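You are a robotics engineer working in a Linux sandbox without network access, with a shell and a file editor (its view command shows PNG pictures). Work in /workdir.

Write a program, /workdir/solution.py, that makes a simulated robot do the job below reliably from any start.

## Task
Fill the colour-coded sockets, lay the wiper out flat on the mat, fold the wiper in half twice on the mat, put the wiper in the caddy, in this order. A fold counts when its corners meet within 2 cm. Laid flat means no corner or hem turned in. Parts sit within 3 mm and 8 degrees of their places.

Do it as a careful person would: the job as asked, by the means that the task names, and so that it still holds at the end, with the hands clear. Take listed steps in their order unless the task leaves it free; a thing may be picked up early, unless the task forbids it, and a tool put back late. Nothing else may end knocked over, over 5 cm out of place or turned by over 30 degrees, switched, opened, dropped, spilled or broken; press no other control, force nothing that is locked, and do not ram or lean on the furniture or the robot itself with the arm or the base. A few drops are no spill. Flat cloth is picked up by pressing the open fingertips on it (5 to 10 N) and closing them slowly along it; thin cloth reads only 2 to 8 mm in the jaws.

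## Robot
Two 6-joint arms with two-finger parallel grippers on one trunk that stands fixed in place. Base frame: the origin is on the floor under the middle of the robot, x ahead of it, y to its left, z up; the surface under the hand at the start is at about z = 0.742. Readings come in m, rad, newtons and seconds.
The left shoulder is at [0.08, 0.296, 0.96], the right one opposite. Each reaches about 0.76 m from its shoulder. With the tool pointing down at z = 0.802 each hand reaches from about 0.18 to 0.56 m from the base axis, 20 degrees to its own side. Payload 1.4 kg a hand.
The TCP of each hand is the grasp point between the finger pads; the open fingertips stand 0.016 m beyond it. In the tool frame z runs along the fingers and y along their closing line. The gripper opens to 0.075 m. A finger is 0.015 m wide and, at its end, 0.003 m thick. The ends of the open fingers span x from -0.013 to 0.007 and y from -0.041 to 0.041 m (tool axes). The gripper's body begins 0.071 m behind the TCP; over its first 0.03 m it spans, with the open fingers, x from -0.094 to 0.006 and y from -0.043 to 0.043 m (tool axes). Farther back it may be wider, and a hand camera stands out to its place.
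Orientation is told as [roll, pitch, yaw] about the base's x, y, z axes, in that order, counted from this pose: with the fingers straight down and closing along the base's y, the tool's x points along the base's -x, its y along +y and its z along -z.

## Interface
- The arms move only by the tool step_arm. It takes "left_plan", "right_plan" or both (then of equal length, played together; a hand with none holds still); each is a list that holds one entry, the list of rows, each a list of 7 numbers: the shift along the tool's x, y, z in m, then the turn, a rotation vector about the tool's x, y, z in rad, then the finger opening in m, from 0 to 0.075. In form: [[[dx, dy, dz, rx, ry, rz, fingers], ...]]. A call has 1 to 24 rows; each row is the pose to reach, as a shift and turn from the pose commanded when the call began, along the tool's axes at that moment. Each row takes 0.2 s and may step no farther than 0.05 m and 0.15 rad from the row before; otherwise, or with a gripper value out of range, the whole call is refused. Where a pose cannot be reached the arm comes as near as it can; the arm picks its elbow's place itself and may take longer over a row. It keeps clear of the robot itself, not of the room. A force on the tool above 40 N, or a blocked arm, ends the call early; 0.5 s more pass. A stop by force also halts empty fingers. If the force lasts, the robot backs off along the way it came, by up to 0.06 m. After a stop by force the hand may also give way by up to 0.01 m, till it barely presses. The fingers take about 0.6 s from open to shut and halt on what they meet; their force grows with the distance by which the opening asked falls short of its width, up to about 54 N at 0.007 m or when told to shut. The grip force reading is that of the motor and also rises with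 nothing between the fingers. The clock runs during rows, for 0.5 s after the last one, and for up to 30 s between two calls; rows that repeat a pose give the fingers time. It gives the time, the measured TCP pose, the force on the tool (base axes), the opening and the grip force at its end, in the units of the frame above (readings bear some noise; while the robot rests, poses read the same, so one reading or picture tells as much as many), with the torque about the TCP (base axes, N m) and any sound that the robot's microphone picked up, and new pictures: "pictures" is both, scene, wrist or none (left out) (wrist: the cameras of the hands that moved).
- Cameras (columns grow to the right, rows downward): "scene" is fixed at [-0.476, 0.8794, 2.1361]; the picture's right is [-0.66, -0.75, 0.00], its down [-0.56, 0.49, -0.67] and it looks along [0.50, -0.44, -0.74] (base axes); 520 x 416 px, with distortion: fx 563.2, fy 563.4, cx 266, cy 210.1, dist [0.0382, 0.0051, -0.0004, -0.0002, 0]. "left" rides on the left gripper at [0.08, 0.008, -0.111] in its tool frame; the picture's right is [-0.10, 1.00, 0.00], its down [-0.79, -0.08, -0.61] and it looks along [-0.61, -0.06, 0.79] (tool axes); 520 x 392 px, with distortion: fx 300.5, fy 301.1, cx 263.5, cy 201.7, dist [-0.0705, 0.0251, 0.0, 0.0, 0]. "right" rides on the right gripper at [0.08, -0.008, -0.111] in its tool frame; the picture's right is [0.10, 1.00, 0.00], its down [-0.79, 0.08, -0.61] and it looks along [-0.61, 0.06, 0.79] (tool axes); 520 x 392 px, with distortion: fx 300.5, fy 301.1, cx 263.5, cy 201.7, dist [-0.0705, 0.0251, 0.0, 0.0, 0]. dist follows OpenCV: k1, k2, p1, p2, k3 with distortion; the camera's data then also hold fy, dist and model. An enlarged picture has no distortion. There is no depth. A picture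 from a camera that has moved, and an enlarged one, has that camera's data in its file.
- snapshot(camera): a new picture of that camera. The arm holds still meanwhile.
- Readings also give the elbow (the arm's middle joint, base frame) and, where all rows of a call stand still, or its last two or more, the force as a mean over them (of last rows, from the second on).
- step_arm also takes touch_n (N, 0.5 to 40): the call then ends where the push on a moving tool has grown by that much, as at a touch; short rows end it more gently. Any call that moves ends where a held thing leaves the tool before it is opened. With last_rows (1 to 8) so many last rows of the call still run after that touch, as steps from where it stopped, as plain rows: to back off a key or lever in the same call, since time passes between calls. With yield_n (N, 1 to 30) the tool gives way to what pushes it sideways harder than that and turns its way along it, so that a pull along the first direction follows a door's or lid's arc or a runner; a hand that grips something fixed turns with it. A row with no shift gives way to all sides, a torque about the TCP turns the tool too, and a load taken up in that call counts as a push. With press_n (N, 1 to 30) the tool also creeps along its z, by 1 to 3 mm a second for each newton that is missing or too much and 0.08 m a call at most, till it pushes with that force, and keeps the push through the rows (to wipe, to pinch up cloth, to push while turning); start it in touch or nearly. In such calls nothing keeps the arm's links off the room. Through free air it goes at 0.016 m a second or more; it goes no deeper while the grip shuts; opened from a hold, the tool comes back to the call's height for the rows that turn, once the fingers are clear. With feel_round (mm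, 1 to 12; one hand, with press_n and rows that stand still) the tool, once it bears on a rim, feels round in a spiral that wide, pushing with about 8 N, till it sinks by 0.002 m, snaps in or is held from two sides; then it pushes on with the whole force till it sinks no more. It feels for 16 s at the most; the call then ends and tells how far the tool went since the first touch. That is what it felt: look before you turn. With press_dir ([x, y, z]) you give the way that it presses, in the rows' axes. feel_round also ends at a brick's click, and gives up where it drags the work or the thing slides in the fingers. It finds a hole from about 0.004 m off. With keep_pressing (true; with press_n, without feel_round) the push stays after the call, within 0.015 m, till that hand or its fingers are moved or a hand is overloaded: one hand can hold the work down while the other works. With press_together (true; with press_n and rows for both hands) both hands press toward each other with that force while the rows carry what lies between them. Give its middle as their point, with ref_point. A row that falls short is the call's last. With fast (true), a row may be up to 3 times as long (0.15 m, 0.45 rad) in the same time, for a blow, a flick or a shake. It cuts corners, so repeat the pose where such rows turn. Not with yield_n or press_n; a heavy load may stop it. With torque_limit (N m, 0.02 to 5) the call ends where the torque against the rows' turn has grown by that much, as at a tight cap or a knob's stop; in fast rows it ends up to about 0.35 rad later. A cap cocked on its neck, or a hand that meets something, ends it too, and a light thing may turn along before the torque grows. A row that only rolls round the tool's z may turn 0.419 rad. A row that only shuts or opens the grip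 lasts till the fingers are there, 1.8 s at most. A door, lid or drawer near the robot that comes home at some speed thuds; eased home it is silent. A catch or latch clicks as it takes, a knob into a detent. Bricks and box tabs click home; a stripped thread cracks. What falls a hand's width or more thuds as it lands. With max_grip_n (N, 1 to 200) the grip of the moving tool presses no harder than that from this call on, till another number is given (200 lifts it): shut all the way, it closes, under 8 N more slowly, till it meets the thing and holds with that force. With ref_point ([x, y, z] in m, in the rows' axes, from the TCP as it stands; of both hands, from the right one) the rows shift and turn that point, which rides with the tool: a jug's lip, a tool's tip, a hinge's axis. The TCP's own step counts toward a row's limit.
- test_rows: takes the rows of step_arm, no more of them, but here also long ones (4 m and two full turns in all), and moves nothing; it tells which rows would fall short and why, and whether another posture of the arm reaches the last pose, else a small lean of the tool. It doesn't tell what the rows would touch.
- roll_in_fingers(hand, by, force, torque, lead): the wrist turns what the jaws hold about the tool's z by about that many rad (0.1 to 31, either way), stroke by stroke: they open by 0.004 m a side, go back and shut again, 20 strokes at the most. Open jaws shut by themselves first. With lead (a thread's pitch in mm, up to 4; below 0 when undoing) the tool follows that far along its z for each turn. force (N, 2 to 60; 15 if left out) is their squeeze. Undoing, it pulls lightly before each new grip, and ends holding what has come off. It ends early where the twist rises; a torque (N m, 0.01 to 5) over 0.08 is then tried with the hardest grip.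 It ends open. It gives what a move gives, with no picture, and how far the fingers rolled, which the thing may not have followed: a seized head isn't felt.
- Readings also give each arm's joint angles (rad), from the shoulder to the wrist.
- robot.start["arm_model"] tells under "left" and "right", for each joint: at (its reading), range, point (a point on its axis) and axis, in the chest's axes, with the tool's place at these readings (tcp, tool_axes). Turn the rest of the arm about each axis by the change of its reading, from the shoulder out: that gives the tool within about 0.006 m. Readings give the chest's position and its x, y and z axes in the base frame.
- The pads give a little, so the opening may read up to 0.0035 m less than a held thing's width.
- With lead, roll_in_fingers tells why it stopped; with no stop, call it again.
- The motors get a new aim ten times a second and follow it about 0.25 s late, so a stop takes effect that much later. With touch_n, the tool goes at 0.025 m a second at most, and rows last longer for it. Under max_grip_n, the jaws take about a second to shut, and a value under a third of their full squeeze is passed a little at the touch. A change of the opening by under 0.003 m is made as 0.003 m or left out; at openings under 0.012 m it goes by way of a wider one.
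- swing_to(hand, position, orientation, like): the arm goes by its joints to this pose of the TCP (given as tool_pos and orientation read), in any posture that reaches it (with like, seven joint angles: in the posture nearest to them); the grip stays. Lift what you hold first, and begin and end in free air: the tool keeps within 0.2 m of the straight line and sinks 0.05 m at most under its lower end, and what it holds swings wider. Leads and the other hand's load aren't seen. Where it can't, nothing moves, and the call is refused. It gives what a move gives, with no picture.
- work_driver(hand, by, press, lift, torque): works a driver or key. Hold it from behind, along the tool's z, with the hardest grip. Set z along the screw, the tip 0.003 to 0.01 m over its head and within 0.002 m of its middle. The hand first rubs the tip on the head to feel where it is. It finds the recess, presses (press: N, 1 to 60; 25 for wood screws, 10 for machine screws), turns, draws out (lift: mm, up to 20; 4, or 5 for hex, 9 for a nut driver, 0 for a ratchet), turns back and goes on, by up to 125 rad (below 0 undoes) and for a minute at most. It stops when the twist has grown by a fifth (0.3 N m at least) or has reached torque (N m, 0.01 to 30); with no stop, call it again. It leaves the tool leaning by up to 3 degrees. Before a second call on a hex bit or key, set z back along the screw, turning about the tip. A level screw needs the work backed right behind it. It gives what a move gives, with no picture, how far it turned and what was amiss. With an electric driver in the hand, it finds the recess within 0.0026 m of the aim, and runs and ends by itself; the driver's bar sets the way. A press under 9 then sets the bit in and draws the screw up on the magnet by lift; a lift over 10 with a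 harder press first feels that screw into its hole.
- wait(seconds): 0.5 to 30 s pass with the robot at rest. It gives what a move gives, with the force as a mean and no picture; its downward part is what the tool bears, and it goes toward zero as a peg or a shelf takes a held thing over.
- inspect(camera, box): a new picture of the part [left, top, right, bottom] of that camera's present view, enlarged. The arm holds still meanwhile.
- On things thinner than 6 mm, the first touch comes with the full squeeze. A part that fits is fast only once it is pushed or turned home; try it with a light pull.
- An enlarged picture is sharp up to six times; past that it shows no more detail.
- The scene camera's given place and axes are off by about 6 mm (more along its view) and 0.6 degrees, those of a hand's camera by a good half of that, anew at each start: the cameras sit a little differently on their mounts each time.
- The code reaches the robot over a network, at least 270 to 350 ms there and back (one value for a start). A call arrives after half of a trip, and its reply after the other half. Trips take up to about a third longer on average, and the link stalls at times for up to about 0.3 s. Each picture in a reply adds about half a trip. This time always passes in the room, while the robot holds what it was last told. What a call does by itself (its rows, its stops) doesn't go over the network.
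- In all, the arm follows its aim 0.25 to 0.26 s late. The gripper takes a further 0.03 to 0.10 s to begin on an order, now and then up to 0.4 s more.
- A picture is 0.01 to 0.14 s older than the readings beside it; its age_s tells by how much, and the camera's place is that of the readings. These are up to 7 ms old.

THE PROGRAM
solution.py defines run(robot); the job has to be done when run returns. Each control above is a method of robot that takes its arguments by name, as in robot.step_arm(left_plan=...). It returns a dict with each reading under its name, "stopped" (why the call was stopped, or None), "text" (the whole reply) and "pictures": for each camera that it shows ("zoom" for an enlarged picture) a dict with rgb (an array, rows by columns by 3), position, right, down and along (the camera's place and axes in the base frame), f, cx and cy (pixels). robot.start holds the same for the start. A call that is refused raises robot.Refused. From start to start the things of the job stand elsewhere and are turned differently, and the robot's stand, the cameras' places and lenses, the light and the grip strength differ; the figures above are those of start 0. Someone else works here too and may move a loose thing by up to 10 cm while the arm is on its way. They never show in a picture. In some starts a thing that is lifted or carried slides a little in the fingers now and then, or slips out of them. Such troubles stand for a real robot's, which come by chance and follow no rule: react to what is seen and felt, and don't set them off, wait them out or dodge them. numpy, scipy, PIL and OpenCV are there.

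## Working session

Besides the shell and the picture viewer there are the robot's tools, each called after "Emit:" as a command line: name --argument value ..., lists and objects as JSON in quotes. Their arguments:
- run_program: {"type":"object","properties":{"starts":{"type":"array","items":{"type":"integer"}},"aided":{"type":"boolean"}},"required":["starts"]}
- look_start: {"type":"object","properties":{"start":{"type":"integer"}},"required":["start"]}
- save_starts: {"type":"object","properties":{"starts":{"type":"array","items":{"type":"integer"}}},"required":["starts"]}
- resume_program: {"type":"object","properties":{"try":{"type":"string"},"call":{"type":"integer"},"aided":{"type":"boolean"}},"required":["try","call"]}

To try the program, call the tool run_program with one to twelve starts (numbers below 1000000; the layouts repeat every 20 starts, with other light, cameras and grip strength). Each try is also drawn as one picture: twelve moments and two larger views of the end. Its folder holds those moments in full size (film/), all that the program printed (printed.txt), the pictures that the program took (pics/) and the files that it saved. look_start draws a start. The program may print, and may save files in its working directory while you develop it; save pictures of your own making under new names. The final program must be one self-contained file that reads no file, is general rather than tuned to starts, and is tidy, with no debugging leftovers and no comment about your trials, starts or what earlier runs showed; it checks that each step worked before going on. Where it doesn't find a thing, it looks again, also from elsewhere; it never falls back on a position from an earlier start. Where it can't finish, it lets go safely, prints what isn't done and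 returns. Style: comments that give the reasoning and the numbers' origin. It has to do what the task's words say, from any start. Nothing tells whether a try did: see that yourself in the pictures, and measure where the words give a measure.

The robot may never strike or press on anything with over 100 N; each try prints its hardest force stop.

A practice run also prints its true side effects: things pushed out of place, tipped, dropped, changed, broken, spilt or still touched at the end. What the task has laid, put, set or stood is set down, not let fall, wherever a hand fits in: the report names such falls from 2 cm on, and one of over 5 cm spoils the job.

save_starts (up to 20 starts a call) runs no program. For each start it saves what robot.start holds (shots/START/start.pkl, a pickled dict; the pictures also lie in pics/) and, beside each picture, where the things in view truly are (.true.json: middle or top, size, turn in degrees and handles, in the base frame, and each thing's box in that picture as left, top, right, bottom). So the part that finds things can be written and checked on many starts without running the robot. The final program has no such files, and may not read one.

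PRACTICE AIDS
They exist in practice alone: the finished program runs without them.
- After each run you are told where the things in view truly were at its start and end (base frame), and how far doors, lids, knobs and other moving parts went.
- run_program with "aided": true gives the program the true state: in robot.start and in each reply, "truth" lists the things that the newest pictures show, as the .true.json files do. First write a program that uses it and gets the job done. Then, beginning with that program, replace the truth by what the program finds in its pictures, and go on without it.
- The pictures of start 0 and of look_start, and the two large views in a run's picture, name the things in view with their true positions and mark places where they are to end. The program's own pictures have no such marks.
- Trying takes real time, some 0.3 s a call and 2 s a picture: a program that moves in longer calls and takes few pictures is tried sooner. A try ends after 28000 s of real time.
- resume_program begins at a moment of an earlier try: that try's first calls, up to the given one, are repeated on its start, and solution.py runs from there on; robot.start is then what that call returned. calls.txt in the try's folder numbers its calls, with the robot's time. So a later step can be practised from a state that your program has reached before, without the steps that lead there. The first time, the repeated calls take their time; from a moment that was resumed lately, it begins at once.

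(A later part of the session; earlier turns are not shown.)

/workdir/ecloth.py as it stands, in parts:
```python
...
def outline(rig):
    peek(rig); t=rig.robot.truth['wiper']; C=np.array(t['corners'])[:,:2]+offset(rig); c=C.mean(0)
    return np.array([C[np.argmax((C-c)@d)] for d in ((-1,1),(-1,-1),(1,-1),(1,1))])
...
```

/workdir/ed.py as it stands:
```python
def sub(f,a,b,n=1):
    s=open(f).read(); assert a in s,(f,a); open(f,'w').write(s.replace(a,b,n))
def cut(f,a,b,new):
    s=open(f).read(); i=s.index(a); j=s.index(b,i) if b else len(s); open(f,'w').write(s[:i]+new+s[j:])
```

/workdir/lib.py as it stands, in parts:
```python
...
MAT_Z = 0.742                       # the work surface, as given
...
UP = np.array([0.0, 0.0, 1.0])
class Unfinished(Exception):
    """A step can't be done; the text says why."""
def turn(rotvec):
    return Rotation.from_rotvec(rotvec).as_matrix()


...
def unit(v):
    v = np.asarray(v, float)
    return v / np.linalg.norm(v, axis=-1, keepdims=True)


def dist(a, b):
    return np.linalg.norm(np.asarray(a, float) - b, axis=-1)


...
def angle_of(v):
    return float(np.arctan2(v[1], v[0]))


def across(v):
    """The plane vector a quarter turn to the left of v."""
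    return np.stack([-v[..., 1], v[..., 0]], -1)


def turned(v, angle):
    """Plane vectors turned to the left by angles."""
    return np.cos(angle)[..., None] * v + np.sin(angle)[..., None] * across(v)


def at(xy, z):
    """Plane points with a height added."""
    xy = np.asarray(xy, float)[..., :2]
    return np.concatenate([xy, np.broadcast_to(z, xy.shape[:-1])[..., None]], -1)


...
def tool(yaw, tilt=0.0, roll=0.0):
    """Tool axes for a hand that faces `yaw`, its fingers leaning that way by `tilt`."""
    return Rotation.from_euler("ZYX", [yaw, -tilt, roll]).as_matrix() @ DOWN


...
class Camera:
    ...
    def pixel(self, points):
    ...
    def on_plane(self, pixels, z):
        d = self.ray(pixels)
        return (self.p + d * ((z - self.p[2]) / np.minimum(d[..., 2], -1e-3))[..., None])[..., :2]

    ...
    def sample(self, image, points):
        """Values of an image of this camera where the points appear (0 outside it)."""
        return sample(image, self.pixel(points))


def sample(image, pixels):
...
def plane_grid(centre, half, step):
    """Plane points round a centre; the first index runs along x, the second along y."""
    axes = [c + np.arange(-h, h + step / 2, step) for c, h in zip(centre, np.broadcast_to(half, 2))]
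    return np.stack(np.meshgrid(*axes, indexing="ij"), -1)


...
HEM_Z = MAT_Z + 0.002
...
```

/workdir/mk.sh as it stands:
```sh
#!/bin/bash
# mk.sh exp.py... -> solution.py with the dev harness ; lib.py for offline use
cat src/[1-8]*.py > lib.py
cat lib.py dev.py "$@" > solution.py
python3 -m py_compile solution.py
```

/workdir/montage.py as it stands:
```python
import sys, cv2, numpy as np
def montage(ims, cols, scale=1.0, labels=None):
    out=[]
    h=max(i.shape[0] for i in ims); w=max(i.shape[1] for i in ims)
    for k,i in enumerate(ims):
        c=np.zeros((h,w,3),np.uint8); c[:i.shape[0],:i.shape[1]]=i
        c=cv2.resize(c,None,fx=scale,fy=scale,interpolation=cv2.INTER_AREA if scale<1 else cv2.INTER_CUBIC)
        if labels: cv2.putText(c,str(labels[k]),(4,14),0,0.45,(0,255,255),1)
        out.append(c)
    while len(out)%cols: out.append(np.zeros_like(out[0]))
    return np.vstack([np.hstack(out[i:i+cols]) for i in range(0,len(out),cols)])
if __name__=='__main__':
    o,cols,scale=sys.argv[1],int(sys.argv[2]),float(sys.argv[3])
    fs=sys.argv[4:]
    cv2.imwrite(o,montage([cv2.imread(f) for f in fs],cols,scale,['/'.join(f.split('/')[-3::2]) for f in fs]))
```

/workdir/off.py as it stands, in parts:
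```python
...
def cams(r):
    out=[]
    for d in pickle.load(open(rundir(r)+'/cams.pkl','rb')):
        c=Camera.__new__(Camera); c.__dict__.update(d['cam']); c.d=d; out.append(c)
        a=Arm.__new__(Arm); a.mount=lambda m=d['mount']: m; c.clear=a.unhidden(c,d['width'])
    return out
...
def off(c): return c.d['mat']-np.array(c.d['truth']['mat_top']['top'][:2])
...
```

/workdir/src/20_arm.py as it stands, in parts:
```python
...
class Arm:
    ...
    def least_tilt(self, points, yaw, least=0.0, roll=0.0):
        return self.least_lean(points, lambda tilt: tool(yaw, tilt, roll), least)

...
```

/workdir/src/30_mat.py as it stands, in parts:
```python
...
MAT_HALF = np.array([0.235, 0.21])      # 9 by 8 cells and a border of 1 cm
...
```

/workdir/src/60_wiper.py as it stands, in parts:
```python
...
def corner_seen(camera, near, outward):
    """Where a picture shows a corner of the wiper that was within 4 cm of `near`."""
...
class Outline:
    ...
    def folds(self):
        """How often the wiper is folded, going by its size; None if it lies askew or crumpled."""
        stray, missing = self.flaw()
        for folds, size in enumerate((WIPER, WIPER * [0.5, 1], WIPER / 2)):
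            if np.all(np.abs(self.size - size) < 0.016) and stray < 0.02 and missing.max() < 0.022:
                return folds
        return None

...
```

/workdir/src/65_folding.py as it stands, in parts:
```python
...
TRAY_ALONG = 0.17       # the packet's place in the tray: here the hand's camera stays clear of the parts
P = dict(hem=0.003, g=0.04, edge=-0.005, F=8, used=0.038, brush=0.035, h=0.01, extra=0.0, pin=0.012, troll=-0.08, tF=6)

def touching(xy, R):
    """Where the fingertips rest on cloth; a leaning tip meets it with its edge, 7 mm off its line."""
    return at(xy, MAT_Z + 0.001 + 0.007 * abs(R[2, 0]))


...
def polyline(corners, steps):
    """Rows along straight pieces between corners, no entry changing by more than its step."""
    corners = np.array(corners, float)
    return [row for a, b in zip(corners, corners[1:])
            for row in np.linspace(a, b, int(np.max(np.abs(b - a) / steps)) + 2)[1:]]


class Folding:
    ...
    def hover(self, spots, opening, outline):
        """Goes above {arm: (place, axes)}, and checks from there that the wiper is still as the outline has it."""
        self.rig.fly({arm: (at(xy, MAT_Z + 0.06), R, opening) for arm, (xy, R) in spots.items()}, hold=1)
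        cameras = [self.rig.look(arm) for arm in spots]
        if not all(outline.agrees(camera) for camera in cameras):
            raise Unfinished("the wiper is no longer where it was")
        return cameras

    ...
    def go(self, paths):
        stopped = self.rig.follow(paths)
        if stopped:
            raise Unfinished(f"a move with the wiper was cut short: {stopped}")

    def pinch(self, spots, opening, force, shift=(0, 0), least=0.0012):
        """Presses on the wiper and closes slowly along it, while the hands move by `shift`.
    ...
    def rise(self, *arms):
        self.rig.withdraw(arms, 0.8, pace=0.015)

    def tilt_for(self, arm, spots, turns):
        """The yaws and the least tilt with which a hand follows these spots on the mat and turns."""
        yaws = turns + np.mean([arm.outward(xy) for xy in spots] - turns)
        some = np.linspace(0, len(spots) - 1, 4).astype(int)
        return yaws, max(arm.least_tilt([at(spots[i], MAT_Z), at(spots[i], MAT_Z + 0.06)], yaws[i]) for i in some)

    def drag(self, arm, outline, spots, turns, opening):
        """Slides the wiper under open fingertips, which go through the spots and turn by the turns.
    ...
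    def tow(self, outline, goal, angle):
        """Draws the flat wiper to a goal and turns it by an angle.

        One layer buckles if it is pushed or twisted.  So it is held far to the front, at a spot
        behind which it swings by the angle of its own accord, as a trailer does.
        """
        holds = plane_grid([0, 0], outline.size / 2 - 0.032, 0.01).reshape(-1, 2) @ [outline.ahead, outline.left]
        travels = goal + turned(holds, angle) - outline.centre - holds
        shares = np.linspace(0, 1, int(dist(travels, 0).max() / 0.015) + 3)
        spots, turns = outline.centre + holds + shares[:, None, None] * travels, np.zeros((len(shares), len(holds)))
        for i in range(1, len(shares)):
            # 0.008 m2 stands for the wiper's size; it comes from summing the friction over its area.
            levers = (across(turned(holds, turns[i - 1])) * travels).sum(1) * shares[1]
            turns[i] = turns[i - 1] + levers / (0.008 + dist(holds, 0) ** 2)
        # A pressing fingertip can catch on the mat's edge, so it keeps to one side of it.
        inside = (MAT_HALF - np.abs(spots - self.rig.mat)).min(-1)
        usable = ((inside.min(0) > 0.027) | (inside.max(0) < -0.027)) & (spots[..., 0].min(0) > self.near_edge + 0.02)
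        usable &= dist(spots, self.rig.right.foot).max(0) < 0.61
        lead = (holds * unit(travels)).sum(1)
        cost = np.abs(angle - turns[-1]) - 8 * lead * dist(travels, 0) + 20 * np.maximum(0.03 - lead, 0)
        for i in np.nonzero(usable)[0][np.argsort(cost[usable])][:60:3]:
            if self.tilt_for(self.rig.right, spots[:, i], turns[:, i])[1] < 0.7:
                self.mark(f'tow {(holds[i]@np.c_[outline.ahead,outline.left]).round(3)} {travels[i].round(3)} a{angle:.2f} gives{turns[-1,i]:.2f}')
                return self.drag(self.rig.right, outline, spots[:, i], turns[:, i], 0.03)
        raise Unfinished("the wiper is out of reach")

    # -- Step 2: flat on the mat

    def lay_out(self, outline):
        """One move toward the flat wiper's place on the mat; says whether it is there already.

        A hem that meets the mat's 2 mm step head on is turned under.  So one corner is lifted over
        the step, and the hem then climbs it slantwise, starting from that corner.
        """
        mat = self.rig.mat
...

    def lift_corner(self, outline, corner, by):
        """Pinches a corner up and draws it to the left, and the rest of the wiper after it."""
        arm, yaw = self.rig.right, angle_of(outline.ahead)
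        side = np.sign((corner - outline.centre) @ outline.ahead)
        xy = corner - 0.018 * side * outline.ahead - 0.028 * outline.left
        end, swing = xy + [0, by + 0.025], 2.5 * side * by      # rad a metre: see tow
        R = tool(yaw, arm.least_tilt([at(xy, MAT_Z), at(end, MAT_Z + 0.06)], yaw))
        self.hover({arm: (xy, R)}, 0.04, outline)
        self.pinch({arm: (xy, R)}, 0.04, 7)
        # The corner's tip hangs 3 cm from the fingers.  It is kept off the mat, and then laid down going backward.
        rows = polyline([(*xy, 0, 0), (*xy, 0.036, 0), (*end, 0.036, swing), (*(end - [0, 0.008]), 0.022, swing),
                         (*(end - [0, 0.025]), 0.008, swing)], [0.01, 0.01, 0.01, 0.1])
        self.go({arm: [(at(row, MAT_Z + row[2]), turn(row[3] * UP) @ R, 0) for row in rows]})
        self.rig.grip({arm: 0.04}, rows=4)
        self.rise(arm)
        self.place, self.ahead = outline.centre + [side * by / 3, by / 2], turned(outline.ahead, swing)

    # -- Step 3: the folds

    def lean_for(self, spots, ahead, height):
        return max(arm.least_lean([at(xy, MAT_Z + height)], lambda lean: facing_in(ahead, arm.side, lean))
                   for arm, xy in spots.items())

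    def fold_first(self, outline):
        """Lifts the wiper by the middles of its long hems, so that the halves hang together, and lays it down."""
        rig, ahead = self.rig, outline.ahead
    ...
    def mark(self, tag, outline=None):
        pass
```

```bash
cd /workdir && cat src/55_kitting.py; cat t13.py t17.py ed.py
```

```text
# ---------------------------------------------------------------------------------------------
# Step 1: the parts go into their sockets, by the left hand
# ---------------------------------------------------------------------------------------------

GRIP_HEIGHT = 0.029     # fingertips above a part's foot: 9 mm are left over the strip when it is home
GRIP_AHEAD = 0.004      # the pads' middle lies this far ahead of the fingertips' line
ABOVE_PARTS = 0.85      # fingertips at this height clear the tallest part, even in its socket


class Kitting:
    def __init__(self, rig):
        self.rig, self.arm = rig, rig.left
        self.parts, self.caddy = kit(), Caddy()
        self.held = None        # the part in the fingers,
        self.in_hand = None     # and its foot and axis in their frame
        self.glimpses = []      # pictures from places where a part was not as expected
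        self.chance = np.random.default_rng(0)

    def floor_at(self, xy):
        if self.caddy.within(CADDY_BOX, xy):
            return TRAY_Z if self.caddy.within(TRAY_BOX, xy) else STRIP_Z
        return MAT_Z if (np.abs(xy[:2] - self.rig.mat) < MAT_HALF).all() else TABLE_Z

    def things(self, but=None):
        """Points on the parts, to keep clear of."""
        return np.reshape([part.surface() for part in self.parts if part is not but and part.foot is not None], (-1, 3))

    def survey(self):
        """Finds the caddy and all the parts; if some are missing, it looks from more places."""
        arm, caddy = self.arm, self.caddy
        cameras, self.glimpses = self.glimpses, []
        rounds = [[(0.2, 0.3, 0.95, 0), (0.31, 0.37, 0.95, 0), (0.39, 0.3, 0.94, 0)],
                  [(0.3, 0.15, 0.95, -0.9), (0.22, 0.2, 0.94, -1.5), (0.24, 0.46, 0.94, 1.1), (0.37, 0.45, 0.94, 0.6)],
                  [(0.42, 0.1, 0.93, -0.4), (0.3, -0.03, 0.94, -0.9), (0.22, 0.4, 0.9, -1.2), (0.46, 0.36, 0.9, 0)]]
        for views in rounds:
            for x, y, z, yaw in views:
                p = np.array([x, y, z])
                self.rig.fly({arm: (p, tool(yaw, arm.least_tilt([p], yaw)), OPEN)}, hold=1)
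                cameras.append(self.rig.look(arm))
            if not (any([caddy.sight(camera) for camera in cameras]) if caddy.slots else caddy.read_code(cameras)):
                continue
            for part in self.parts:
                part.seated = self.in_socket(part, cameras)
                home = at(caddy.socket(part), TRAY_Z), UP
                part.foot, part.axis = home if part.seated else part.locate(cameras, self.floor_at)
            # A part that seems to lie may only be seen badly, so that calls for the second round too.
            if all(part.foot is not None and (part.axis[2] > 0.7 or len(cameras) > 5) for part in self.parts):
                return
        if caddy.slots is None:
            raise Unfinished("the caddy's sockets are nowhere to be seen")

    def in_socket(self, part, cameras):
        """Whether pictures show a part standing sunk in its socket."""
        foot, votes = at(self.caddy.socket(part), TRAY_Z), []
        for camera in cameras:
            # Standing on the strip instead, it would show 2 cm higher and longer.
            match, in_view, _ = part.sunk().overlap(camera, foot, UP)
            votes.append(in_view * np.array([1, match, part.overlap(camera, at(foot, STRIP_Z), UP)[0]]))
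        seen, home, proud = np.sum(votes, axis=0)
        # Seated parts give 0.45 to 0.85, one that lies across its socket up to 0.5.  What was felt decides between.
        return home > 0.35 * seen - 0.01 if part.seated else home > max(0.55 * seen, 0.3, proud - 0.08 * seen)

    def close_up(self, point, half=110):
        """An enlarged picture round a point."""
        half = np.array([half, 0.75 * half])
        middle = np.clip(self.arm.camera_at(*self.arm.pose).pixel(point), half, self.arm.lens.clear.shape[::-1] - half)
        return self.rig.look(self.arm, np.r_[middle - half, middle + half])

    def hover(self, part, tips, opening, yaws, tilts):
        """Goes above a part, turned for an easy grip with a free view, and finds it anew from there."""
        arm, others, options = self.arm, self.things(part), []
        above = at(tips, ABOVE_PARTS)
        for yaw in yaws:
            for tilt in {arm.least_tilt([tips, above], yaw, least) for least in tilts}:
                R = tool(yaw, tilt)
                eye = arm.camera_at(above, R).p
                past_deck = np.interp(DECK[1], [TABLE_Z, eye[2]], [tips[0] - part.radius, eye[0]]) - DECK[0]
                room = min([hand_room(tips + up * UP, R, opening, others) for up in (0, 0.02, 0.04)] + [0.012])
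                if tilt < 0.46:
                    # Chance decides between equals, so a second try is not the same as the first.
                    options.append((200 * room + 20 * min(past_deck, 0) - 2 * abs(tilt) - 0.1 * abs(yaw - 0.3)
                                    + 0.3 * self.chance.random() * part.mishaps, yaw, tilt))
        for _, yaw, tilt in sorted(options, reverse=True):
            R = tool(yaw, tilt)
            if self.rig.allows(arm, [(above, R), (tips - [0.006, 0, 0], R)]):
                self.rig.fly({arm: (above, R, opening)}, hold=1)
                self.find_again(part)
                return yaw, R
        raise Unfinished(f"the {part.name} is out of reach")

    def find_again(self, part):
        score, foot, axis = part.refined(self.close_up(part.foot + part.middle * part.axis), part.foot, part.axis, 0.015)
        self.note = round(score, 2)
        if score < 0.45:
            self.glimpses = [self.rig.look(self.arm)]
            raise Unfinished(f"the {part.name} is no longer where it was")
        part.foot, part.axis = foot, axis

    def take(self, part, tips, R):
        """Goes straight down round a part and grips it.  The arm's lag, read part way, is made up for."""
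        arm = self.arm
        lag = np.zeros(2)
        for height in (0.045, 0.02, -0.001):
            self.rig.fly({arm: (tips + at(lag, height), R, None)}, pace=0.015)
            lag += 0.7 * (tips - arm.pose[0])[:2]
        self.rig.grip({arm: 0.0})
        if not -0.005 < arm.width - 2 * part.radius < 0.002:        # the pads give by up to 3.5 mm
            raise Unfinished(f"the fingers didn't close on the {part.name}")
        p, R = arm.pose
        # The fingers have pushed it to the middle between them and squared it to their pads.
        self.held, self.in_hand = part, (R.T @ (part.foot - p) * [1, 0, 1], unit(R.T @ part.axis * [1, 0, 1]))

    def holding(self, foot, yaw):
        """The hand's pose that holds the part upright with its foot at a place."""
        in_hand, axis = self.in_hand
        R = tool(yaw, np.arctan2(-axis[0], -axis[2]))
        return foot - R @ in_hand, R, 0.0

    def held_pose(self):
        p, R = self.arm.pose
        return p + R @ self.in_hand[0], R @ self.in_hand[1]

    def check_hold(self, stopped):
        part = self.held
        if self.arm.width < part.radius:
            self.held = None
            raise Unfinished(f"the {part.name} slipped from the fingers")
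        if stopped:
            raise Unfinished(f"a move with the {part.name} was cut short: {stopped}")

    def carry(self, goal):
        """Takes the hand to a pose, with the held part no higher than the things on the way call for."""
        part, start, others = self.held, self.arm.pose, self.things(self.held)
        count = int(max(dist(start[0][:2], goal[0][:2]) / 0.012, np.linalg.norm(rotvec(start[1].T @ goal[1])) / 0.1))
        poses = [between(start, goal, share) for share in np.linspace(0, 1, count + 2)]
        for p, R in poses:
            ends = p + (self.in_hand[0] + [[0], [0.5 * part.height], [part.height]] * self.in_hand[1]) @ R.T
            lowest = ends[:, 2].min() - part.radius * np.hypot(*(R @ self.in_hand[1])[:2])
            floor = STRIP_Z if self.caddy.within(CADDY_BOX, ends, 0.035).any() else MAT_Z
            below = dist(others[:, None, :2], ends[:, :2]).min(1) < part.radius + 0.012
            p[2] += others[below, 2].max(initial=floor) + 0.012 - lowest
            while hand_room(p, R, 2 * part.radius, others) < 0.007:
                p[2] += 0.005
        heights = ndimage.maximum_filter1d([p[2] for p, _ in poses], 3)
        corners = [start] + [(at(p, z), R) for (p, R), z in zip(poses, heights)] + [goal]
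        path = [(*between(a, b, share), 0.0) for a, b in zip(corners, corners[1:])
                for share in np.linspace(0, 1, int(dist(a[0], b[0]) / 0.018) + 2)[1:]]
        self.check_hold(self.rig.follow({self.arm: path}))

    def set_down(self, goal):
        """Carries the held part to where the hand at this pose rests it on its floor, and lets go."""
        arm, part = self.arm, self.held
        p, R = goal[:2]
        self.carry((p + 0.012 * UP, R))
        self.check_hold(self.rig.move({arm: (p - 0.003 * UP, R, 0.0)}, pace=0.006))
        foot, axis = self.held_pose()
        part.foot, part.axis = foot, UP if axis[2] > 0.7 else unit(at(axis, 0))
        self.let_go(0.016)

    def let_go(self, spare):
        arm = self.arm
        self.rig.grip({arm: 2 * self.held.radius + spare})
        self.held = None
        self.rise()

    def rise(self):
        """Straight up until the fingers are clear of everything."""
        p, R = self.arm.pose
        if p[2] < ABOVE_PARTS - 0.005:
            self.rig.fly({self.arm: (at(p, ABOVE_PARTS), R, None)}, pace=0.02)

    def sight_socket(self):
        """Measures the caddy from close by, and returns the picture."""
        caddy = self.caddy
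        camera = self.close_up(at(caddy.socket(self.held), STRIP_Z + 0.005), 130)

        def labels():
            return fit_edges(camera, caddy.wire, [*caddy.origin, caddy.yaw], [0.004, 0.004, 0.02], [0.004, 0.002, 0.001])

        caddy.sight(camera)
        x, share = labels()
        if share < 0.5 and caddy.sight(self.rig.look(self.arm)):
            x, share = labels()
        if share < 0.5:
            raise Unfinished("the caddy is no longer where it was")
        caddy.origin, caddy.yaw = x[:2], x[2]
        return camera

    def sight_hold(self, camera, slid):
        """Measures how the part now sits in the fingers, given how far it is known to have slid up."""
        part, (p, R), (foot, axis) = self.held, self.arm.pose, self.held_pose()

        def pose(x):    # slid along itself, swung about the closing line, and shifted across the pads
            swung = turn(R[:, 1] * x[1]) @ axis
            return foot + 0.036 * (axis - swung) + x[0] * swung + x[2] * R[:, 1] + x[3] * np.cross(R[:, 1], axis), swung

        def fit(slide, swing, spread):
            return fit_edges(camera, lambda x: part.wire(camera, *pose(x)), [slide, swing, 0, 0], spread,
                             [0.003, 0.0015, 0.001])

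        # One picture hardly tells a slide from a shift, so the part is taken to sit as before while that fits.
        y, share = fit(slid, 0, [0.0002, 0.01, 0.0007, 0.002])
        if share < 0.65:
            guesses = [(slide, swing) for slide in (0, -0.005, -0.01) for swing in (0, 0.15, -0.15)] + [(-0.015, 0)]
            other, better = max((fit(*guess, [0.003, 0.05, 0.0007, 0.001]) for guess in guesses), key=lambda fit: fit[1])
            if better > share + 0.12:
                y, share = other, better
        if share < 0.4:
            raise Unfinished(f"the {part.name} has shifted too far in the fingers")
        foot, axis = pose(y)
        self.in_hand = R.T @ (foot - p), R.T @ axis
        self.note = round(share, 2), (y * [1000, 57, 1000, 1000]).round(1).tolist()

    def insert(self, part):
        """Puts the held part into its socket, which has only 0.8 mm to spare on each side."""
        arm, caddy = self.arm, self.caddy
        # Turned by 0.9 rad toward the empty side, the fingers pass in front of the neighbour.
        options = []
        for yaw in caddy.yaw + np.arange(-1.2, 1.3, 0.15):
            p, R, _ = self.holding(at(caddy.socket(part), TRAY_Z), yaw)
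            room = min(hand_room(p, R, 2 * part.radius + 0.006, self.things(part)), 0.007)
            options.append((room + 0.1 * min(arm.ease(at(p, ABOVE_PARTS), R), 0.05) - 1e-4 * abs(yaw - 0.3), yaw))
        yaw = max(options)[1]

        def go(offset, *heights):
            """Takes the foot through heights over the rim; returns how far it then is from the socket's mouth."""
            poses = [self.holding(at(caddy.socket(part) + offset, STRIP_Z + height), yaw) for height in heights]
            self.check_hold(self.rig.follow({arm: poses}))
            return self.held_pose()[0] - at(caddy.socket(part), STRIP_Z)

        slid = 0.0
        for attempt in range(8):
            # Over the dark hole the foot's edge wouldn't show, so it is measured over the tray's edge.
            self.carry(self.holding(at(caddy.socket(part) + 0.028 * heading(caddy.yaw), STRIP_Z + 0.016), yaw)[:2])
            self.sight_hold(self.sight_socket(), slid)
            # If measuring twice hasn't helped, the aim goes round the measured place.
            aim = 0.0012 * heading(2.4 * attempt) * (attempt > 1)
            go(0.014 * heading(caddy.yaw), 0.016)
            lag = aim - go(aim, 0.016, 0.016, 0.011, 0.006)[:2]
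            self.sight_socket()
            # Friction leaves the hand a millimetre or two off, but alike each time it comes down alike.
            descent, T = (0.012, 0.012, 0.008, 0.004), []
            for _ in range(4):
                miss = aim - go(aim + lag, *descent, 0.001)[:2]
                T.append((miss * 1000).round(1).tolist())
                if dist(miss, 0) < 0.0005:
                    break
                lag += 0.8 * miss
            else:
                go(aim + lag, *descent)
            # Pressed on the rim with 6 N, the soft arm still reads 3 to 5 mm deep; in the hole, 10 or more.
            end = go(aim + lag, -0.002, -0.005, -0.009, -0.013)
            depth = -end[2]
            self.trace.append((self.note, T, (end * 1000).round(1).tolist()))
            if depth > 0.008 and -go(aim + lag, -0.018, -0.023)[2] > 0.016:
                part.foot, part.axis, part.seated = at(caddy.socket(part), TRAY_Z), UP, True
                self.let_go(0.006)
                part.seated = self.in_socket(part, [self.rig.look(arm)])
                return
            slid = depth - 0.004 if abs(depth - 0.004) > 0.002 else 0.0
            go(aim + lag, 0.0, 0.008, 0.016)
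        raise Unfinished(f"the {part.name} won't go into its socket")

    def pick(self, part):
        """Takes a standing part from above."""
        height = part.foot[2] + GRIP_HEIGHT
        # Close to the deck the wrist has room only if the fingers lean back toward the robot.
        tilts = (0, -0.25) if part.foot[0] < DECK[0] + 0.08 else (0,)
        yaw, R = self.hover(part, at(part.foot, height), 2 * part.radius + 0.02, np.arange(-1.8, 1.9, 0.2), tilts)
        self.take(part, at(part.foot[:2] - GRIP_AHEAD * heading(yaw), height), R)

    def free_spot(self):
        """A place on the mat, in easy reach and away from the parts."""
        spots = [np.array([x, self.rig.mat[1] + y]) for x in self.rig.mat[0] - np.array([0.1, 0.15]) for y in (0.1, 0.03)]
        return max(spots, key=lambda spot: dist(self.things(self.held)[:, :2], spot).min(initial=0.12))

    def stand_up(self, part):
        """Stands a fallen part on its foot.  That takes room, so it is first laid out on the mat."""
        arm, opening = self.arm, 2 * part.radius + 0.016

        def tips(height):
            return part.foot + 0.031 * part.axis + (height - part.radius) * UP

        def nearest(yaw):
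            return yaw + wrap(angle_of(part.axis) - yaw, np.pi)

        along = wrap(angle_of(part.axis) + np.array([0, np.pi]))
        yaw, R = self.hover(part, tips(0.004), opening, along, (0,))
        self.take(part, tips(0.004), turn((nearest(yaw) - yaw) * UP) @ R)
        # Facing across its arm, the hand can lean far forward and far back.
        spot, (_, R) = self.free_spot(), arm.pose
        sideways = arm.outward(spot) + np.pi / 2
        facing = sideways if part.axis[:2] @ heading(yaw) < 0 else sideways - np.pi
        self.carry((at(arm.pose[0], arm.pose[0][2] + 0.012), R))
        halfway = turn(wrap(arm.outward(spot) - yaw) * UP) @ R
        self.carry((at(spot, MAT_Z + 0.02), halfway))
        self.set_down((at(spot, MAT_Z + 0.004), turn(wrap(facing - yaw) * UP) @ R))

        # Gripped with the fingers leaning 45 degrees toward its foot, it is upright when they lean as far back.
        self.rig.fly({arm: (at(spot, ABOVE_PARTS), tool(arm.outward(spot)), opening)})
        self.rig.fly({arm: (at(spot, ABOVE_PARTS), tool(sideways), opening)}, hold=1)
        part.foot[2] = MAT_Z + part.radius
        self.find_again(part)
        yaw = nearest(sideways)
        self.rig.fly({arm: (tips(0.06), tool(yaw, 0.78), opening)})
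        self.take(part, tips(0.008), tool(yaw, 0.78))
        upright = self.holding(at(spot, MAT_Z), yaw)
        for goal in ((tips(0.055), arm.pose[1], 0.0), (upright[0] + 0.02 * UP, *upright[1:])):
            self.check_hold(self.rig.move({arm: goal}, pace=0.015))
        self.set_down(upright)
        part.foot[2] = MAT_Z
        self.rig.fly({arm: (at(spot, ABOVE_PARTS), tool(yaw), None)})

    def recover(self):
        """After a mishap: stands or lays what is still held on the mat, and gets the hand clear."""
        arm = self.arm
        if self.held and arm.width > self.held.radius:
            p, R = arm.pose
            foot, axis = self.held_pose()
            lowest = foot[2] - self.held.radius * np.hypot(*axis[:2])
            self.set_down((at(self.free_spot(), MAT_Z + p[2] - lowest), R))
        self.held = None
        if arm.width > 0.003:
            self.rig.grip({arm: min(arm.width + 0.007, OPEN)})
        self.rise()
        self.rig.robot.wait(seconds=2)      # a fallen part has to come to rest

    def run(self):
        self.trace = []
        self.survey()
        while True:
            left = [part for part in self.parts if not part.seated]
            # Along the row, so that each part has a neighbour on one side only; a troublesome one waits.
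            part = min(left, key=lambda part: (part.mishaps // 5, self.caddy.slots[part.colour]), default=None)
            if part is None:
                return
            if part.mishaps >= 8:
                raise Unfinished("not in their sockets: " + ", ".join(part.name for part in left))
            try:
                if part.foot is None:
                    raise Unfinished(f"the {part.name} is nowhere to be seen")
                if part.axis[2] < 0.7:
                    self.stand_up(part)
                self.pick(part)
                self.insert(part)
                if not part.seated:
                    raise Unfinished(f"the {part.name} doesn't show in its socket")
            except Unfinished as mishap:
                print(f"trying again: {mishap}")
                part.mishaps += 1
                self.recover()
                self.survey()
from off import *
from montage import montage
r=sys.argv[1]; a,b=int(sys.argv[2]),int(sys.argv[3]); C=[c for c in cams(r) if a<=c.d['n']<=b]
if len(sys.argv)>6: C=[c for c in C if c.d['zoom']==bool(int(sys.argv[6]))]
cv2.imwrite('tmp/a.png',montage([np.ascontiguousarray(c.rgb[...,::-1]) for c in C],int(sys.argv[4]),float(sys.argv[5]),[f"{c.d['n']} w{c.d['width']*1000:.1f}" for c in C]))
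from off import *
from montage import montage
# top-down view of the last survey of each run
run=sys.argv[1]; ims=[];lab=[]
for s in sys.argv[2].split(','):
    C=[c for c in cams(f'{run}_start{s}') if not c.d['zoom'] and c.d['pose'][0][2]>0.9]
    for c in C[-int(sys.argv[3]):]:
        ims.append(np.ascontiguousarray(c.rgb[...,::-1])); lab.append(f"{s}:{c.d['n']}")
cv2.imwrite('tmp/a.png',montage(ims,int(sys.argv[4]),float(sys.argv[5]),lab))
def sub(f,a,b,n=1):
    s=open(f).read(); assert a in s,(f,a); open(f,'w').write(s.replace(a,b,n))
def cut(f,a,b,new):
    s=open(f).read(); i=s.index(a); j=s.index(b,i) if b else len(s); open(f,'w').write(s[:i]+new+s[j:])
```

```bash
cd /workdir && for s in 2 7 11 12 19 6; do echo == $s; grep -v '^CP' runs/095_start$s/trace.txt | head -5 | cut -c1-260; done; echo == 18; grep -v '^CP' runs/095_start18/trace.txt | tail -8 | cut -c1-230; ls runs/095_start18
```

```text
== 2
158 seen t244 [[343,-185,2],[347,-451,0],[685,-446,-1],[676,-168,1]] top8 w33.4,75.0 | size[334 267] flaw4 [3 4 1 2] err[3 5 7 1] uns0 folds0
169 seen t257 [[343,-185,2],[347,-451,0],[685,-446,-1],[676,-168,1]] top8 w40.5,75.0 | size[334 267] flaw4 [4 3 2 3] err[2 6 5 1] uns0 folds0
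180 seen t270 [[343,-185,2],[347,-451,0],[685,-446,-1],[676,-168,1]] top8 w40.5,75.0 | size[334 267] flaw4 [3 2 2 4] err[2 6 6 1] uns0 folds0
191 seen t283 [[343,-185,2],[347,-451,0],[685,-446,-1],[676,-168,1]] top8 w40.5,75.0 | size[334 267] flaw5 [4 2 3 3] err[2 6 6 1] uns0 folds0
202 seen t296 [[343,-185,2],[347,-451,0],[685,-446,-1],[676,-168,1]] top8 w40.5,75.0 | size[334 267] flaw4 [4 2 2 3] err[2 6 6 0] uns0 folds0
== 7
154 seen t210 [[281,-273,2],[260,-539,0],[597,-566,-1],[614,-288,1]] top8 w33.1,74.9 | size[335 267] flaw4 [3 2 1 4] err[3 5 5 1] uns0 folds0
165 seen t222 [[281,-273,2],[260,-539,0],[597,-566,-1],[614,-288,1]] top8 w40.0,74.9 | size[336 267] flaw4 [4 3 2 2] err[3 5 4 2] uns0 folds0
176 seen t234 [[281,-273,2],[260,-539,0],[597,-566,-1],[614,-288,1]] top8 w40.0,74.9 | size[335 267] flaw4 [4 3 2 3] err[2 6 5 1] uns0 folds0
177 tow [-0.136  0.098] [0.037 0.251] a0.07 gives-0.69 t234 [[281,-273,2],[260,-539,0],[597,-566,-1],[614,-288,1]] top8 w40.0,74.9
192 seen t258 [[344,-15,1],[222,-217,-77],[396,-449,-1],[587,-249,1]] top3 w40.0,74.5 | size[325 273] flaw31 [15 41  5  2] err[14 44  5  3] uns0 foldsNone
== 11
155 seen t233 [[226,-313,0],[214,-580,-2],[551,-595,-1],[558,-317,-1]] top7 w33.4,75.0 | size[337 268] flaw4 [4 1 2 3] err[4 3 4 1] uns0 folds0
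156 tow [0.133 0.008] [ 0.092 -0.024] a-0.13 gives-0.11 t233 [[226,-313,0],[214,-580,-2],[551,-595,-1],[558,-317,-1]] top7 w33.4,75.0
171 seen t256 [[336,-304,0],[295,-576,0],[629,-623,-1],[666,-346,-1]] top3 w33.4,75.0 | size[335 272] flaw5 [6 1 3 4] err[4 2 2 2] uns0 folds0
190 seen t290 [[340,-203,3],[230,-416,0],[535,-566,-1],[649,-312,-1]] top25 w33.4,75.0 | size[331 264] flaw23 [9 2 3 8] err[5 2 1 7] uns0 foldsNone
== 12
160 seen t236 [[323,-338,0],[351,-604,0],[687,-567,-1],[652,-291,-1]] top8 w32.8,75.0 | size[339 270] flaw5 [4 2 3 3] err[2 5 5 2] uns0 folds0
177 seen t268 [[338,-300,0],[447,-556,0],[754,-414,-1],[654,-208,1]] top28 w32.8,75.0 | size[335 265] flaw31 [ 9  3  5 28] err[ 5  2  4 21] uns0 foldsNone
== 19
157 seen t236 [[277,-282,0],[201,-538,0],[525,-634,-1],[599,-366,-1]] top8 w32.9,75.1 | size[336 267] flaw4 [4 3 2 4] err[3 7 5 1] uns0 folds0
158 tow [ 0.134 -0.022] [ 0.057 -0.024] a0.00 gives0.01 t236 [[277,-282,0],[201,-538,0],[525,-634,-1],[599,-366,-1]] top8 w32.9,75.1
173 seen t259 [[338,-303,0],[258,-566,0],[582,-650,-15],[658,-392,-1]] top4 w32.9,75.1 | size[335 270] flaw13 [ 6  4 15  1] err[4 5 4 2] uns0 folds0
190 seen t290 [[340,-212,2],[209,-411,0],[500,-587,-1],[635,-344,-1]] top26 w32.9,75.1 | size[331 262] flaw22 [10  2  2  9] err[8 3 3 7] uns0 foldsNone
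== 6
155 seen t228 [[292,-333,0],[254,-597,0],[588,-645,-1],[623,-369,-1]] top7 w33.3,74.9 | size[338 270] flaw4 [5 1 2 3] err[3 3 4 1] uns0 folds0
172 seen t263 [[295,-252,2],[196,-470,0],[507,-605,-1],[609,-346,-1]] top25 w33.3,74.6 | size[332 267] flaw17 [18  3  4  8] err[11  2  1  6] uns0 folds0
173 tow [-0.064  0.099] [0.02  0.075] a-0.10 gives-0.16 t263 [[295,-252,2],[196,-470,0],[507,-605,-1],[609,-346,-1]] top25 w33.3,74.6
188 seen t285 [[325,-151,1],[193,-387,0],[484,-551,-1],[621,-310,1]] top11 w33.3,74.9 | size[333 276] flaw13 [7 1 1 4] err[6 1 2 2] uns0 folds0
189 tow [0.025 0.104] [0.001 0.225] a0.51 gives0.53 t285 [[325,-151,1],[193,-387,0],[484,-551,-1],[621,-310,1]] top11 w33.3,74.9
== 18
331 flattened t556 [[642,-86,14],[642,-89,1],[644,-91,3],[644,-93,15]] top20 w45.3,34.4
335 seen t560 [[642,-86,14],[642,-89,1],[644,-91,3],[644,-93,15]] top20 w45.3,74.4 | size[172 141] flaw7 [5 7 7 2] err[11  8  6  4] uns0 folds2
346 seen t573 [[642,-86,14],[642,-89,1],[644,-91,3],[644,-93,15]] top20 w75.0,74.4 | size[171 141] flaw6 [4 7 6 0] err[10  7  5  3] uns0 folds2
357 seen t590 [[714,-30,14],[714,-33,1],[716,-35,3],[716,-37,15]] top21 w75.0,74.4 | size[171 141] flaw9 [7 6 8 1] err[11  8  7  6] uns0 folds2
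365 scooped t607 [[730,-6,13],[714,-32,1],[716,-34,3],[716,-33,16]] top32 w3.1,74.4
367 rim t612 [[720,165,13],[704,138,1],[706,136,3],[706,137,16]] top46 w3.4,74.4
369 in t615 [[740,271,11],[726,242,-1],[728,240,1],[728,242,14]] top41 w3.4,74.4
376 seen t626 [[740,270,11],[726,242,-1],[728,240,1],[728,241,14]] top35 w74.4,74.4 | size[180 128] flaw15 [ 4  8 11  8] err[34 15 12 13] uns0 folds2
calls.txt
cams.pkl
film
film.png
log.pkl
pics
printed.txt
solution.py
trace.txt
```

```bash
cd /workdir && python3 t17.py 095 11,12,19,6 1 2 1.0; cat off.py montage.py
```

```text
import pickle,glob,sys
from lib import *
np.set_printoptions(linewidth=200, suppress=True, precision=4)
def rundir(r): return sorted(glob.glob('runs/*'))[-1] if r=='last' else (r if r.startswith('runs') else glob.glob('runs/'+r+'*')[0])
def cams(r):
    out=[]
    for d in pickle.load(open(rundir(r)+'/cams.pkl','rb')):
        c=Camera.__new__(Camera); c.__dict__.update(d['cam']); c.d=d; out.append(c)
        a=Arm.__new__(Arm); a.mount=lambda m=d['mount']: m; c.clear=a.unhidden(c,d['width'])
    return out
def save(img,name='tmp/a.png'): cv2.imwrite(name,np.ascontiguousarray(np.clip(img,0,255).astype(np.uint8)[...,::-1]) if img.ndim==3 else np.clip(img,0,255).astype(np.uint8))
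def start(s): return pickle.load(open(f'shots/{s}/start.pkl','rb'))
def off(c): return c.d['mat']-np.array(c.d['truth']['mat_top']['top'][:2])
def txy(c,name): return np.array(c.d['truth'][name]['centre'][:2])+off(c)
NAMES=['wax stick','red gauge','green gauge','tip brush','oil dropper']
def crop_fit(c,p,foot,axis,text,size=200,half=45,extra=None):
    u,v=c.pixel(foot+axis*p.height/2); k=size/(2*half)
    M=np.array([[k,0,size/2-k*u],[0,k,size/2-k*v]]); im=cv2.warpAffine(c.rgb,M,(size,size),flags=cv2.INTER_CUBIC)
    if hasattr(c,'colours'):
        m=cv2.warpAffine(c.colours[p.colour].astype(np.uint8)*255,M,(size,size))>127; im[m^ndimage.binary_erosion(m)]=(0,255,255)
    W=p.wire(c,foot,axis)[0]
    if extra is not None: W=np.r_[W,extra]
    for q in c.pixel(W)@M[:,:2].T+M[:,2]: cv2.circle(im,(int(round(q[0])),int(round(q[1]))),0,(255,0,255),-1)
    cv2.putText(im,text,(2,12),0,0.42,(0,0,0),1); return im
def sheet(ims,cols):
    ims=ims+[ims[0]*0]*(-len(ims)%cols); save(np.vstack([np.hstack(ims[i:i+cols]) for i in range(0,len(ims),cols)]))
import lib,io
class _U(pickle.Unpickler):
    def find_class(s,m,n): return getattr(lib,n) if m=='<run_path>' else super().find_class(m,n)
def states(n=100): return [_U(open(f,'rb')).load() for f in sorted(glob.glob('tmp/states/*.pkl'))[-n:]]
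import sys, cv2, numpy as np
def montage(ims, cols, scale=1.0, labels=None):
    out=[]
    h=max(i.shape[0] for i in ims); w=max(i.shape[1] for i in ims)
    for k,i in enumerate(ims):
        c=np.zeros((h,w,3),np.uint8); c[:i.shape[0],:i.shape[1]]=i
        c=cv2.resize(c,None,fx=scale,fy=scale,interpolation=cv2.INTER_AREA if scale<1 else cv2.INTER_CUBIC)
        if labels: cv2.putText(c,str(labels[k]),(4,14),0,0.45,(0,255,255),1)
        out.append(c)
    while len(out)%cols: out.append(np.zeros_like(out[0]))
    return np.vstack([np.hstack(out[i:i+cols]) for i in range(0,len(out),cols)])
if __name__=='__main__':
    o,cols,scale=sys.argv[1],int(sys.argv[2]),float(sys.argv[3])
    fs=sys.argv[4:]
    cv2.imwrite(o,montage([cv2.imread(f) for f in fs],cols,scale,['/'.join(f.split('/')[-3::2]) for f in fs]))
```

View /workdir/tmp/a.png

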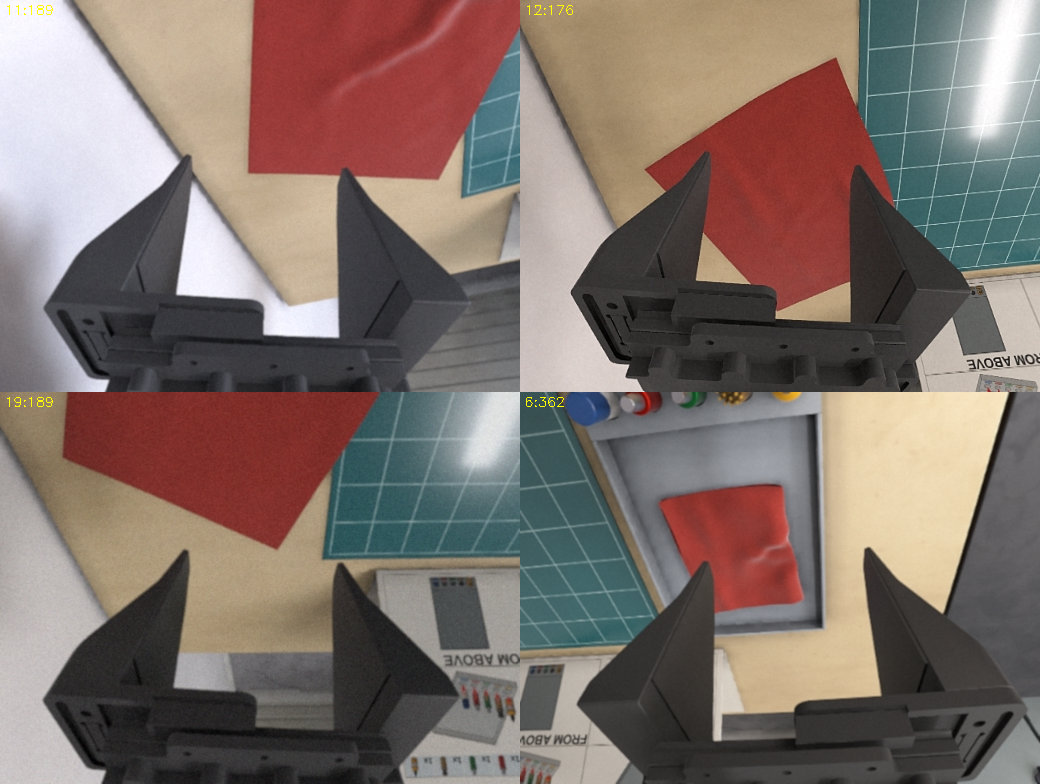

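```bash
cd /workdir && cat > t22.py <<'E'
from off import *
from montage import montage
# ortho composite of the last survey before call n:  RUN s:n s:n ...
run=sys.argv[1]; ims=[];lab=[]
half=float(sys.argv[2])
for a in sys.argv[3:]:
    s,n=a.split(':'); n=int(n)
    C=[c for c in cams(f'{run}_start{s}') if not c.d['zoom'] and c.d['n']<=n]
    S=[]
    for c in C[::-1]:
        if c.d['pose'][0][2]>0.9 and c.d['n']>=n-14: S.append(c)
    W=np.array(S[0].d['truth']['wiper']['own_corners'])[:,:2]+off(S[0]) if 'wiper' in S[0].d['truth'] else S[0].on_plane(np.array([[260.,120]]),MAT_Z)
    g=plane_grid(W.mean(0),half,half/200)[::-1,::-1]; P3=at(g,HEM_Z); acc=0;ws=1e-9
    for c in S:
        px=c.pixel(P3); w=((sample(c.clear,px)>0.99)*((c.p[2]-MAT_Z)/dist(P3,c.p)**3)**4)[...,None]; acc=acc+w*sample(c.rgb,px); ws=ws+w
    ims.append(np.ascontiguousarray((acc/ws).astype(np.uint8)[...,::-1])); lab.append(a)
cv2.imwrite('tmp/a.png',montage(ims,min(len(ims),3),1.0,lab))
E
python3 t22.py 095 0.26 11:190 12:177 19:190
```

```text
(no output)
```

View /workdir/tmp/a.png

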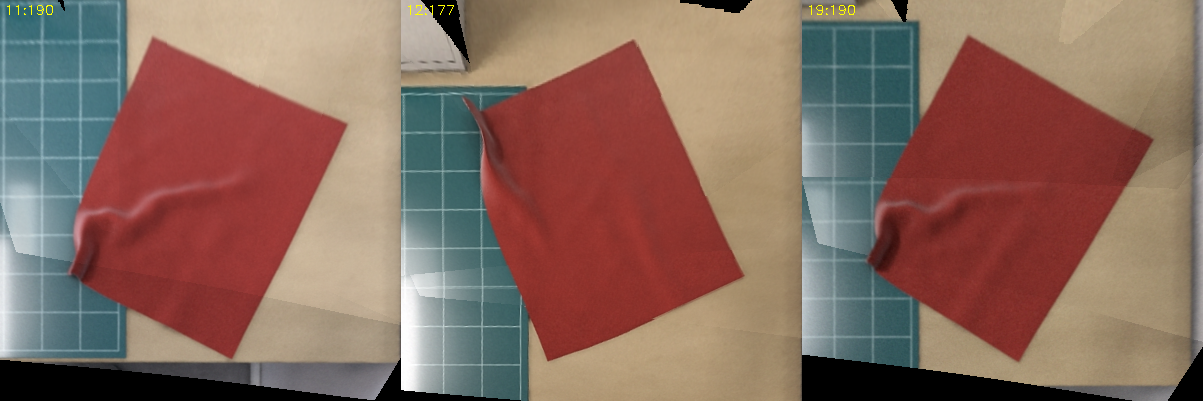

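```bash
cd /workdir && cat c4.py; cat > e1.py <<'E'
from ed import *
f='src/65_folding.py'
cut(f,"        holds = plane_grid([0, 0], outline.size / 2 - 0.032","    # -- Step 2",'''        holds = plane_grid([0, 0], outline.size / 2 - 0.026, 0.01).reshape(-1, 2) @ [outline.ahead, outline.left]
        travels = goal + turned(holds, angle) - outline.centre - holds
        shares = np.linspace(0, 1, int(dist(travels, 0).max() / 0.015) + 3)
        spots, turns = outline.centre + holds + shares[:, None, None] * travels, np.zeros((len(shares), len(holds)))
        for i in range(1, len(shares)):
            # 0.008 m2 stands for the wiper's size; it comes from summing the friction over its area.
            levers = (across(turned(holds, turns[i - 1])) * travels).sum(1) * shares[1]
            turns[i] = turns[i - 1] + levers / (0.008 + dist(holds, 0) ** 2)
        # A pressing fingertip can catch on the mat's edge, so a hold ends before it would cross that.
        inside = (MAT_HALF - np.abs(spots - self.rig.mat)).min(-1)
        free = (inside * np.sign(inside[0]) > 0.019) & (spots[..., 0] > self.near_edge + 0.02)
        ends = np.cumprod(free & (dist(spots, self.rig.right.foot) < 0.61), 0).sum(0) - 1
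        lead, length = (holds * unit(travels)).sum(1), dist(travels, 0) * shares[ends]
        cost = np.abs(angle - turns[ends, np.arange(len(ends))]) - 8 * lead * length + 20 * np.maximum(0.03 - lead, 0)
        usable = np.nonzero((ends > 0) & (length > 0.015))[0]
        for i in usable[np.argsort(cost[usable])][:60:3]:
            way = spots[:ends[i] + 1, i], turns[:ends[i] + 1, i]
            if self.tilt_for(self.rig.right, *way)[1] < 0.7:
                self.mark(f'tow {(holds[i]@np.c_[outline.ahead,outline.left]).round(3)} {travels[i].round(3)}*{shares[ends[i]]:.2f} a{angle:.2f} gives{way[1][-1]:.2f}')
                return self.drag(self.rig.right, outline, *way, 0.016)
        raise Unfinished("the wiper is out of reach")

''')
cut(f,"    def lift_corner","    # -- Step 3",'''    def lift_corner(self, outline, corner, by):
        """Pinches a corner up and draws it to the left, and the rest of the wiper after it."""
        arm, side = self.rig.right, np.sign((corner - outline.centre) @ outline.ahead)
        out, inset = unit(P['w'] * side * outline.ahead + outline.left), 0.022 * side * outline.ahead + 0.027 * outline.left
        yaw, swing = angle_of(-across(out)), 2.5 * side * by      # rad a metre: see tow
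        R = tool(yaw, max(arm.least_tilt([at(corner - inset + [0, y], MAT_Z + z) for z in (0, 0.06)], yaw + a)
                          for y, a in ((0, 0), (by, swing))))
        camera, = self.hover({arm: (corner - inset, R)}, 0.04, outline)
        xy = corner_seen(camera, corner, unit(inset)) - inset
        self.pinch({arm: (xy, R)}, 0.04, 7, -0.02 * out)
        self.mark('pinched')
        start = xy - 0.02 * out
        end, R_end = start + [0, by], turn(swing * UP) @ R
        rows = polyline([(*start, 0.004, 0), (*start, P['lh'], 0), (*(end - [0, 0.015]), P['lh'], swing), (*end, 0.004, swing)],
                        [0.01, 0.01, 0.008, 0.1])
        self.go({arm: [(at(row, MAT_Z + row[2]), turn(row[3] * UP) @ R, 0) for row in rows]})
        self.mark('carried')
        # Opening under pressure, the outer finger draws the pleat out again.
        rows = polyline([(0, 0), (0, 5), (0.04, 5), (0.04, 0)], [0.004, 1.5])
        self.go({arm: [(touching(end + gap / 2 * (turned(out, swing) + [0, 0.7]), R_end), R_end, gap, force) for gap, force in rows]})
        self.rise(arm)
        self.place, self.ahead = outline.centre + [side * by / 3, by / 2], turned(outline.ahead, swing)

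''')
sub(f,"P = dict(","P = dict(w=1, lh=0.024, ")
sub('src/60_wiper.py',"stray < 0.02 and missing.max() < 0.022","stray < 0.03 and missing.max() < 0.03")
E
python3 e1.py; grep -n VAR c4.py
```

```text
VERBOSE=0
def startno(): return int(os.getcwd().split('start')[-1])
def experiment(tap):
    rig=begin(tap); r,l=rig.right,rig.left; tag=rig.tag
    if tag=='start': calibrate(rig); rig.fold=Folding(rig,None)
    F=rig.fold
    for _ in range(8):
        checkpoint(rig,'wiper'); o=F.survey(); W=rep(rig,'seen',o); t=rig.robot.truth['wiper']
        print((dist(W,np.roll(W,-1,0))*1e3).round().astype(int),f"top{(t['top_z']-MAT_Z)*1e3:.0f} a{angle_of(o.ahead):.2f}",end=' > ')
        if o.folds()!=0 or F.lay_out(o): break
    print(o.folds(),o.centre-rig.mat)
```

```bash
cd /workdir && sed -i 's/^    F=rig.fold$/    F=rig.fold; P.update(VAR[startno()\/\/20%len(VAR)])/' c4.py && echo 'VAR=[dict(w=1),dict(w=0.5),dict(w=0)]' >> c4.py && ./mk.sh cdev.py c4.py
```

```text
(no output)
```

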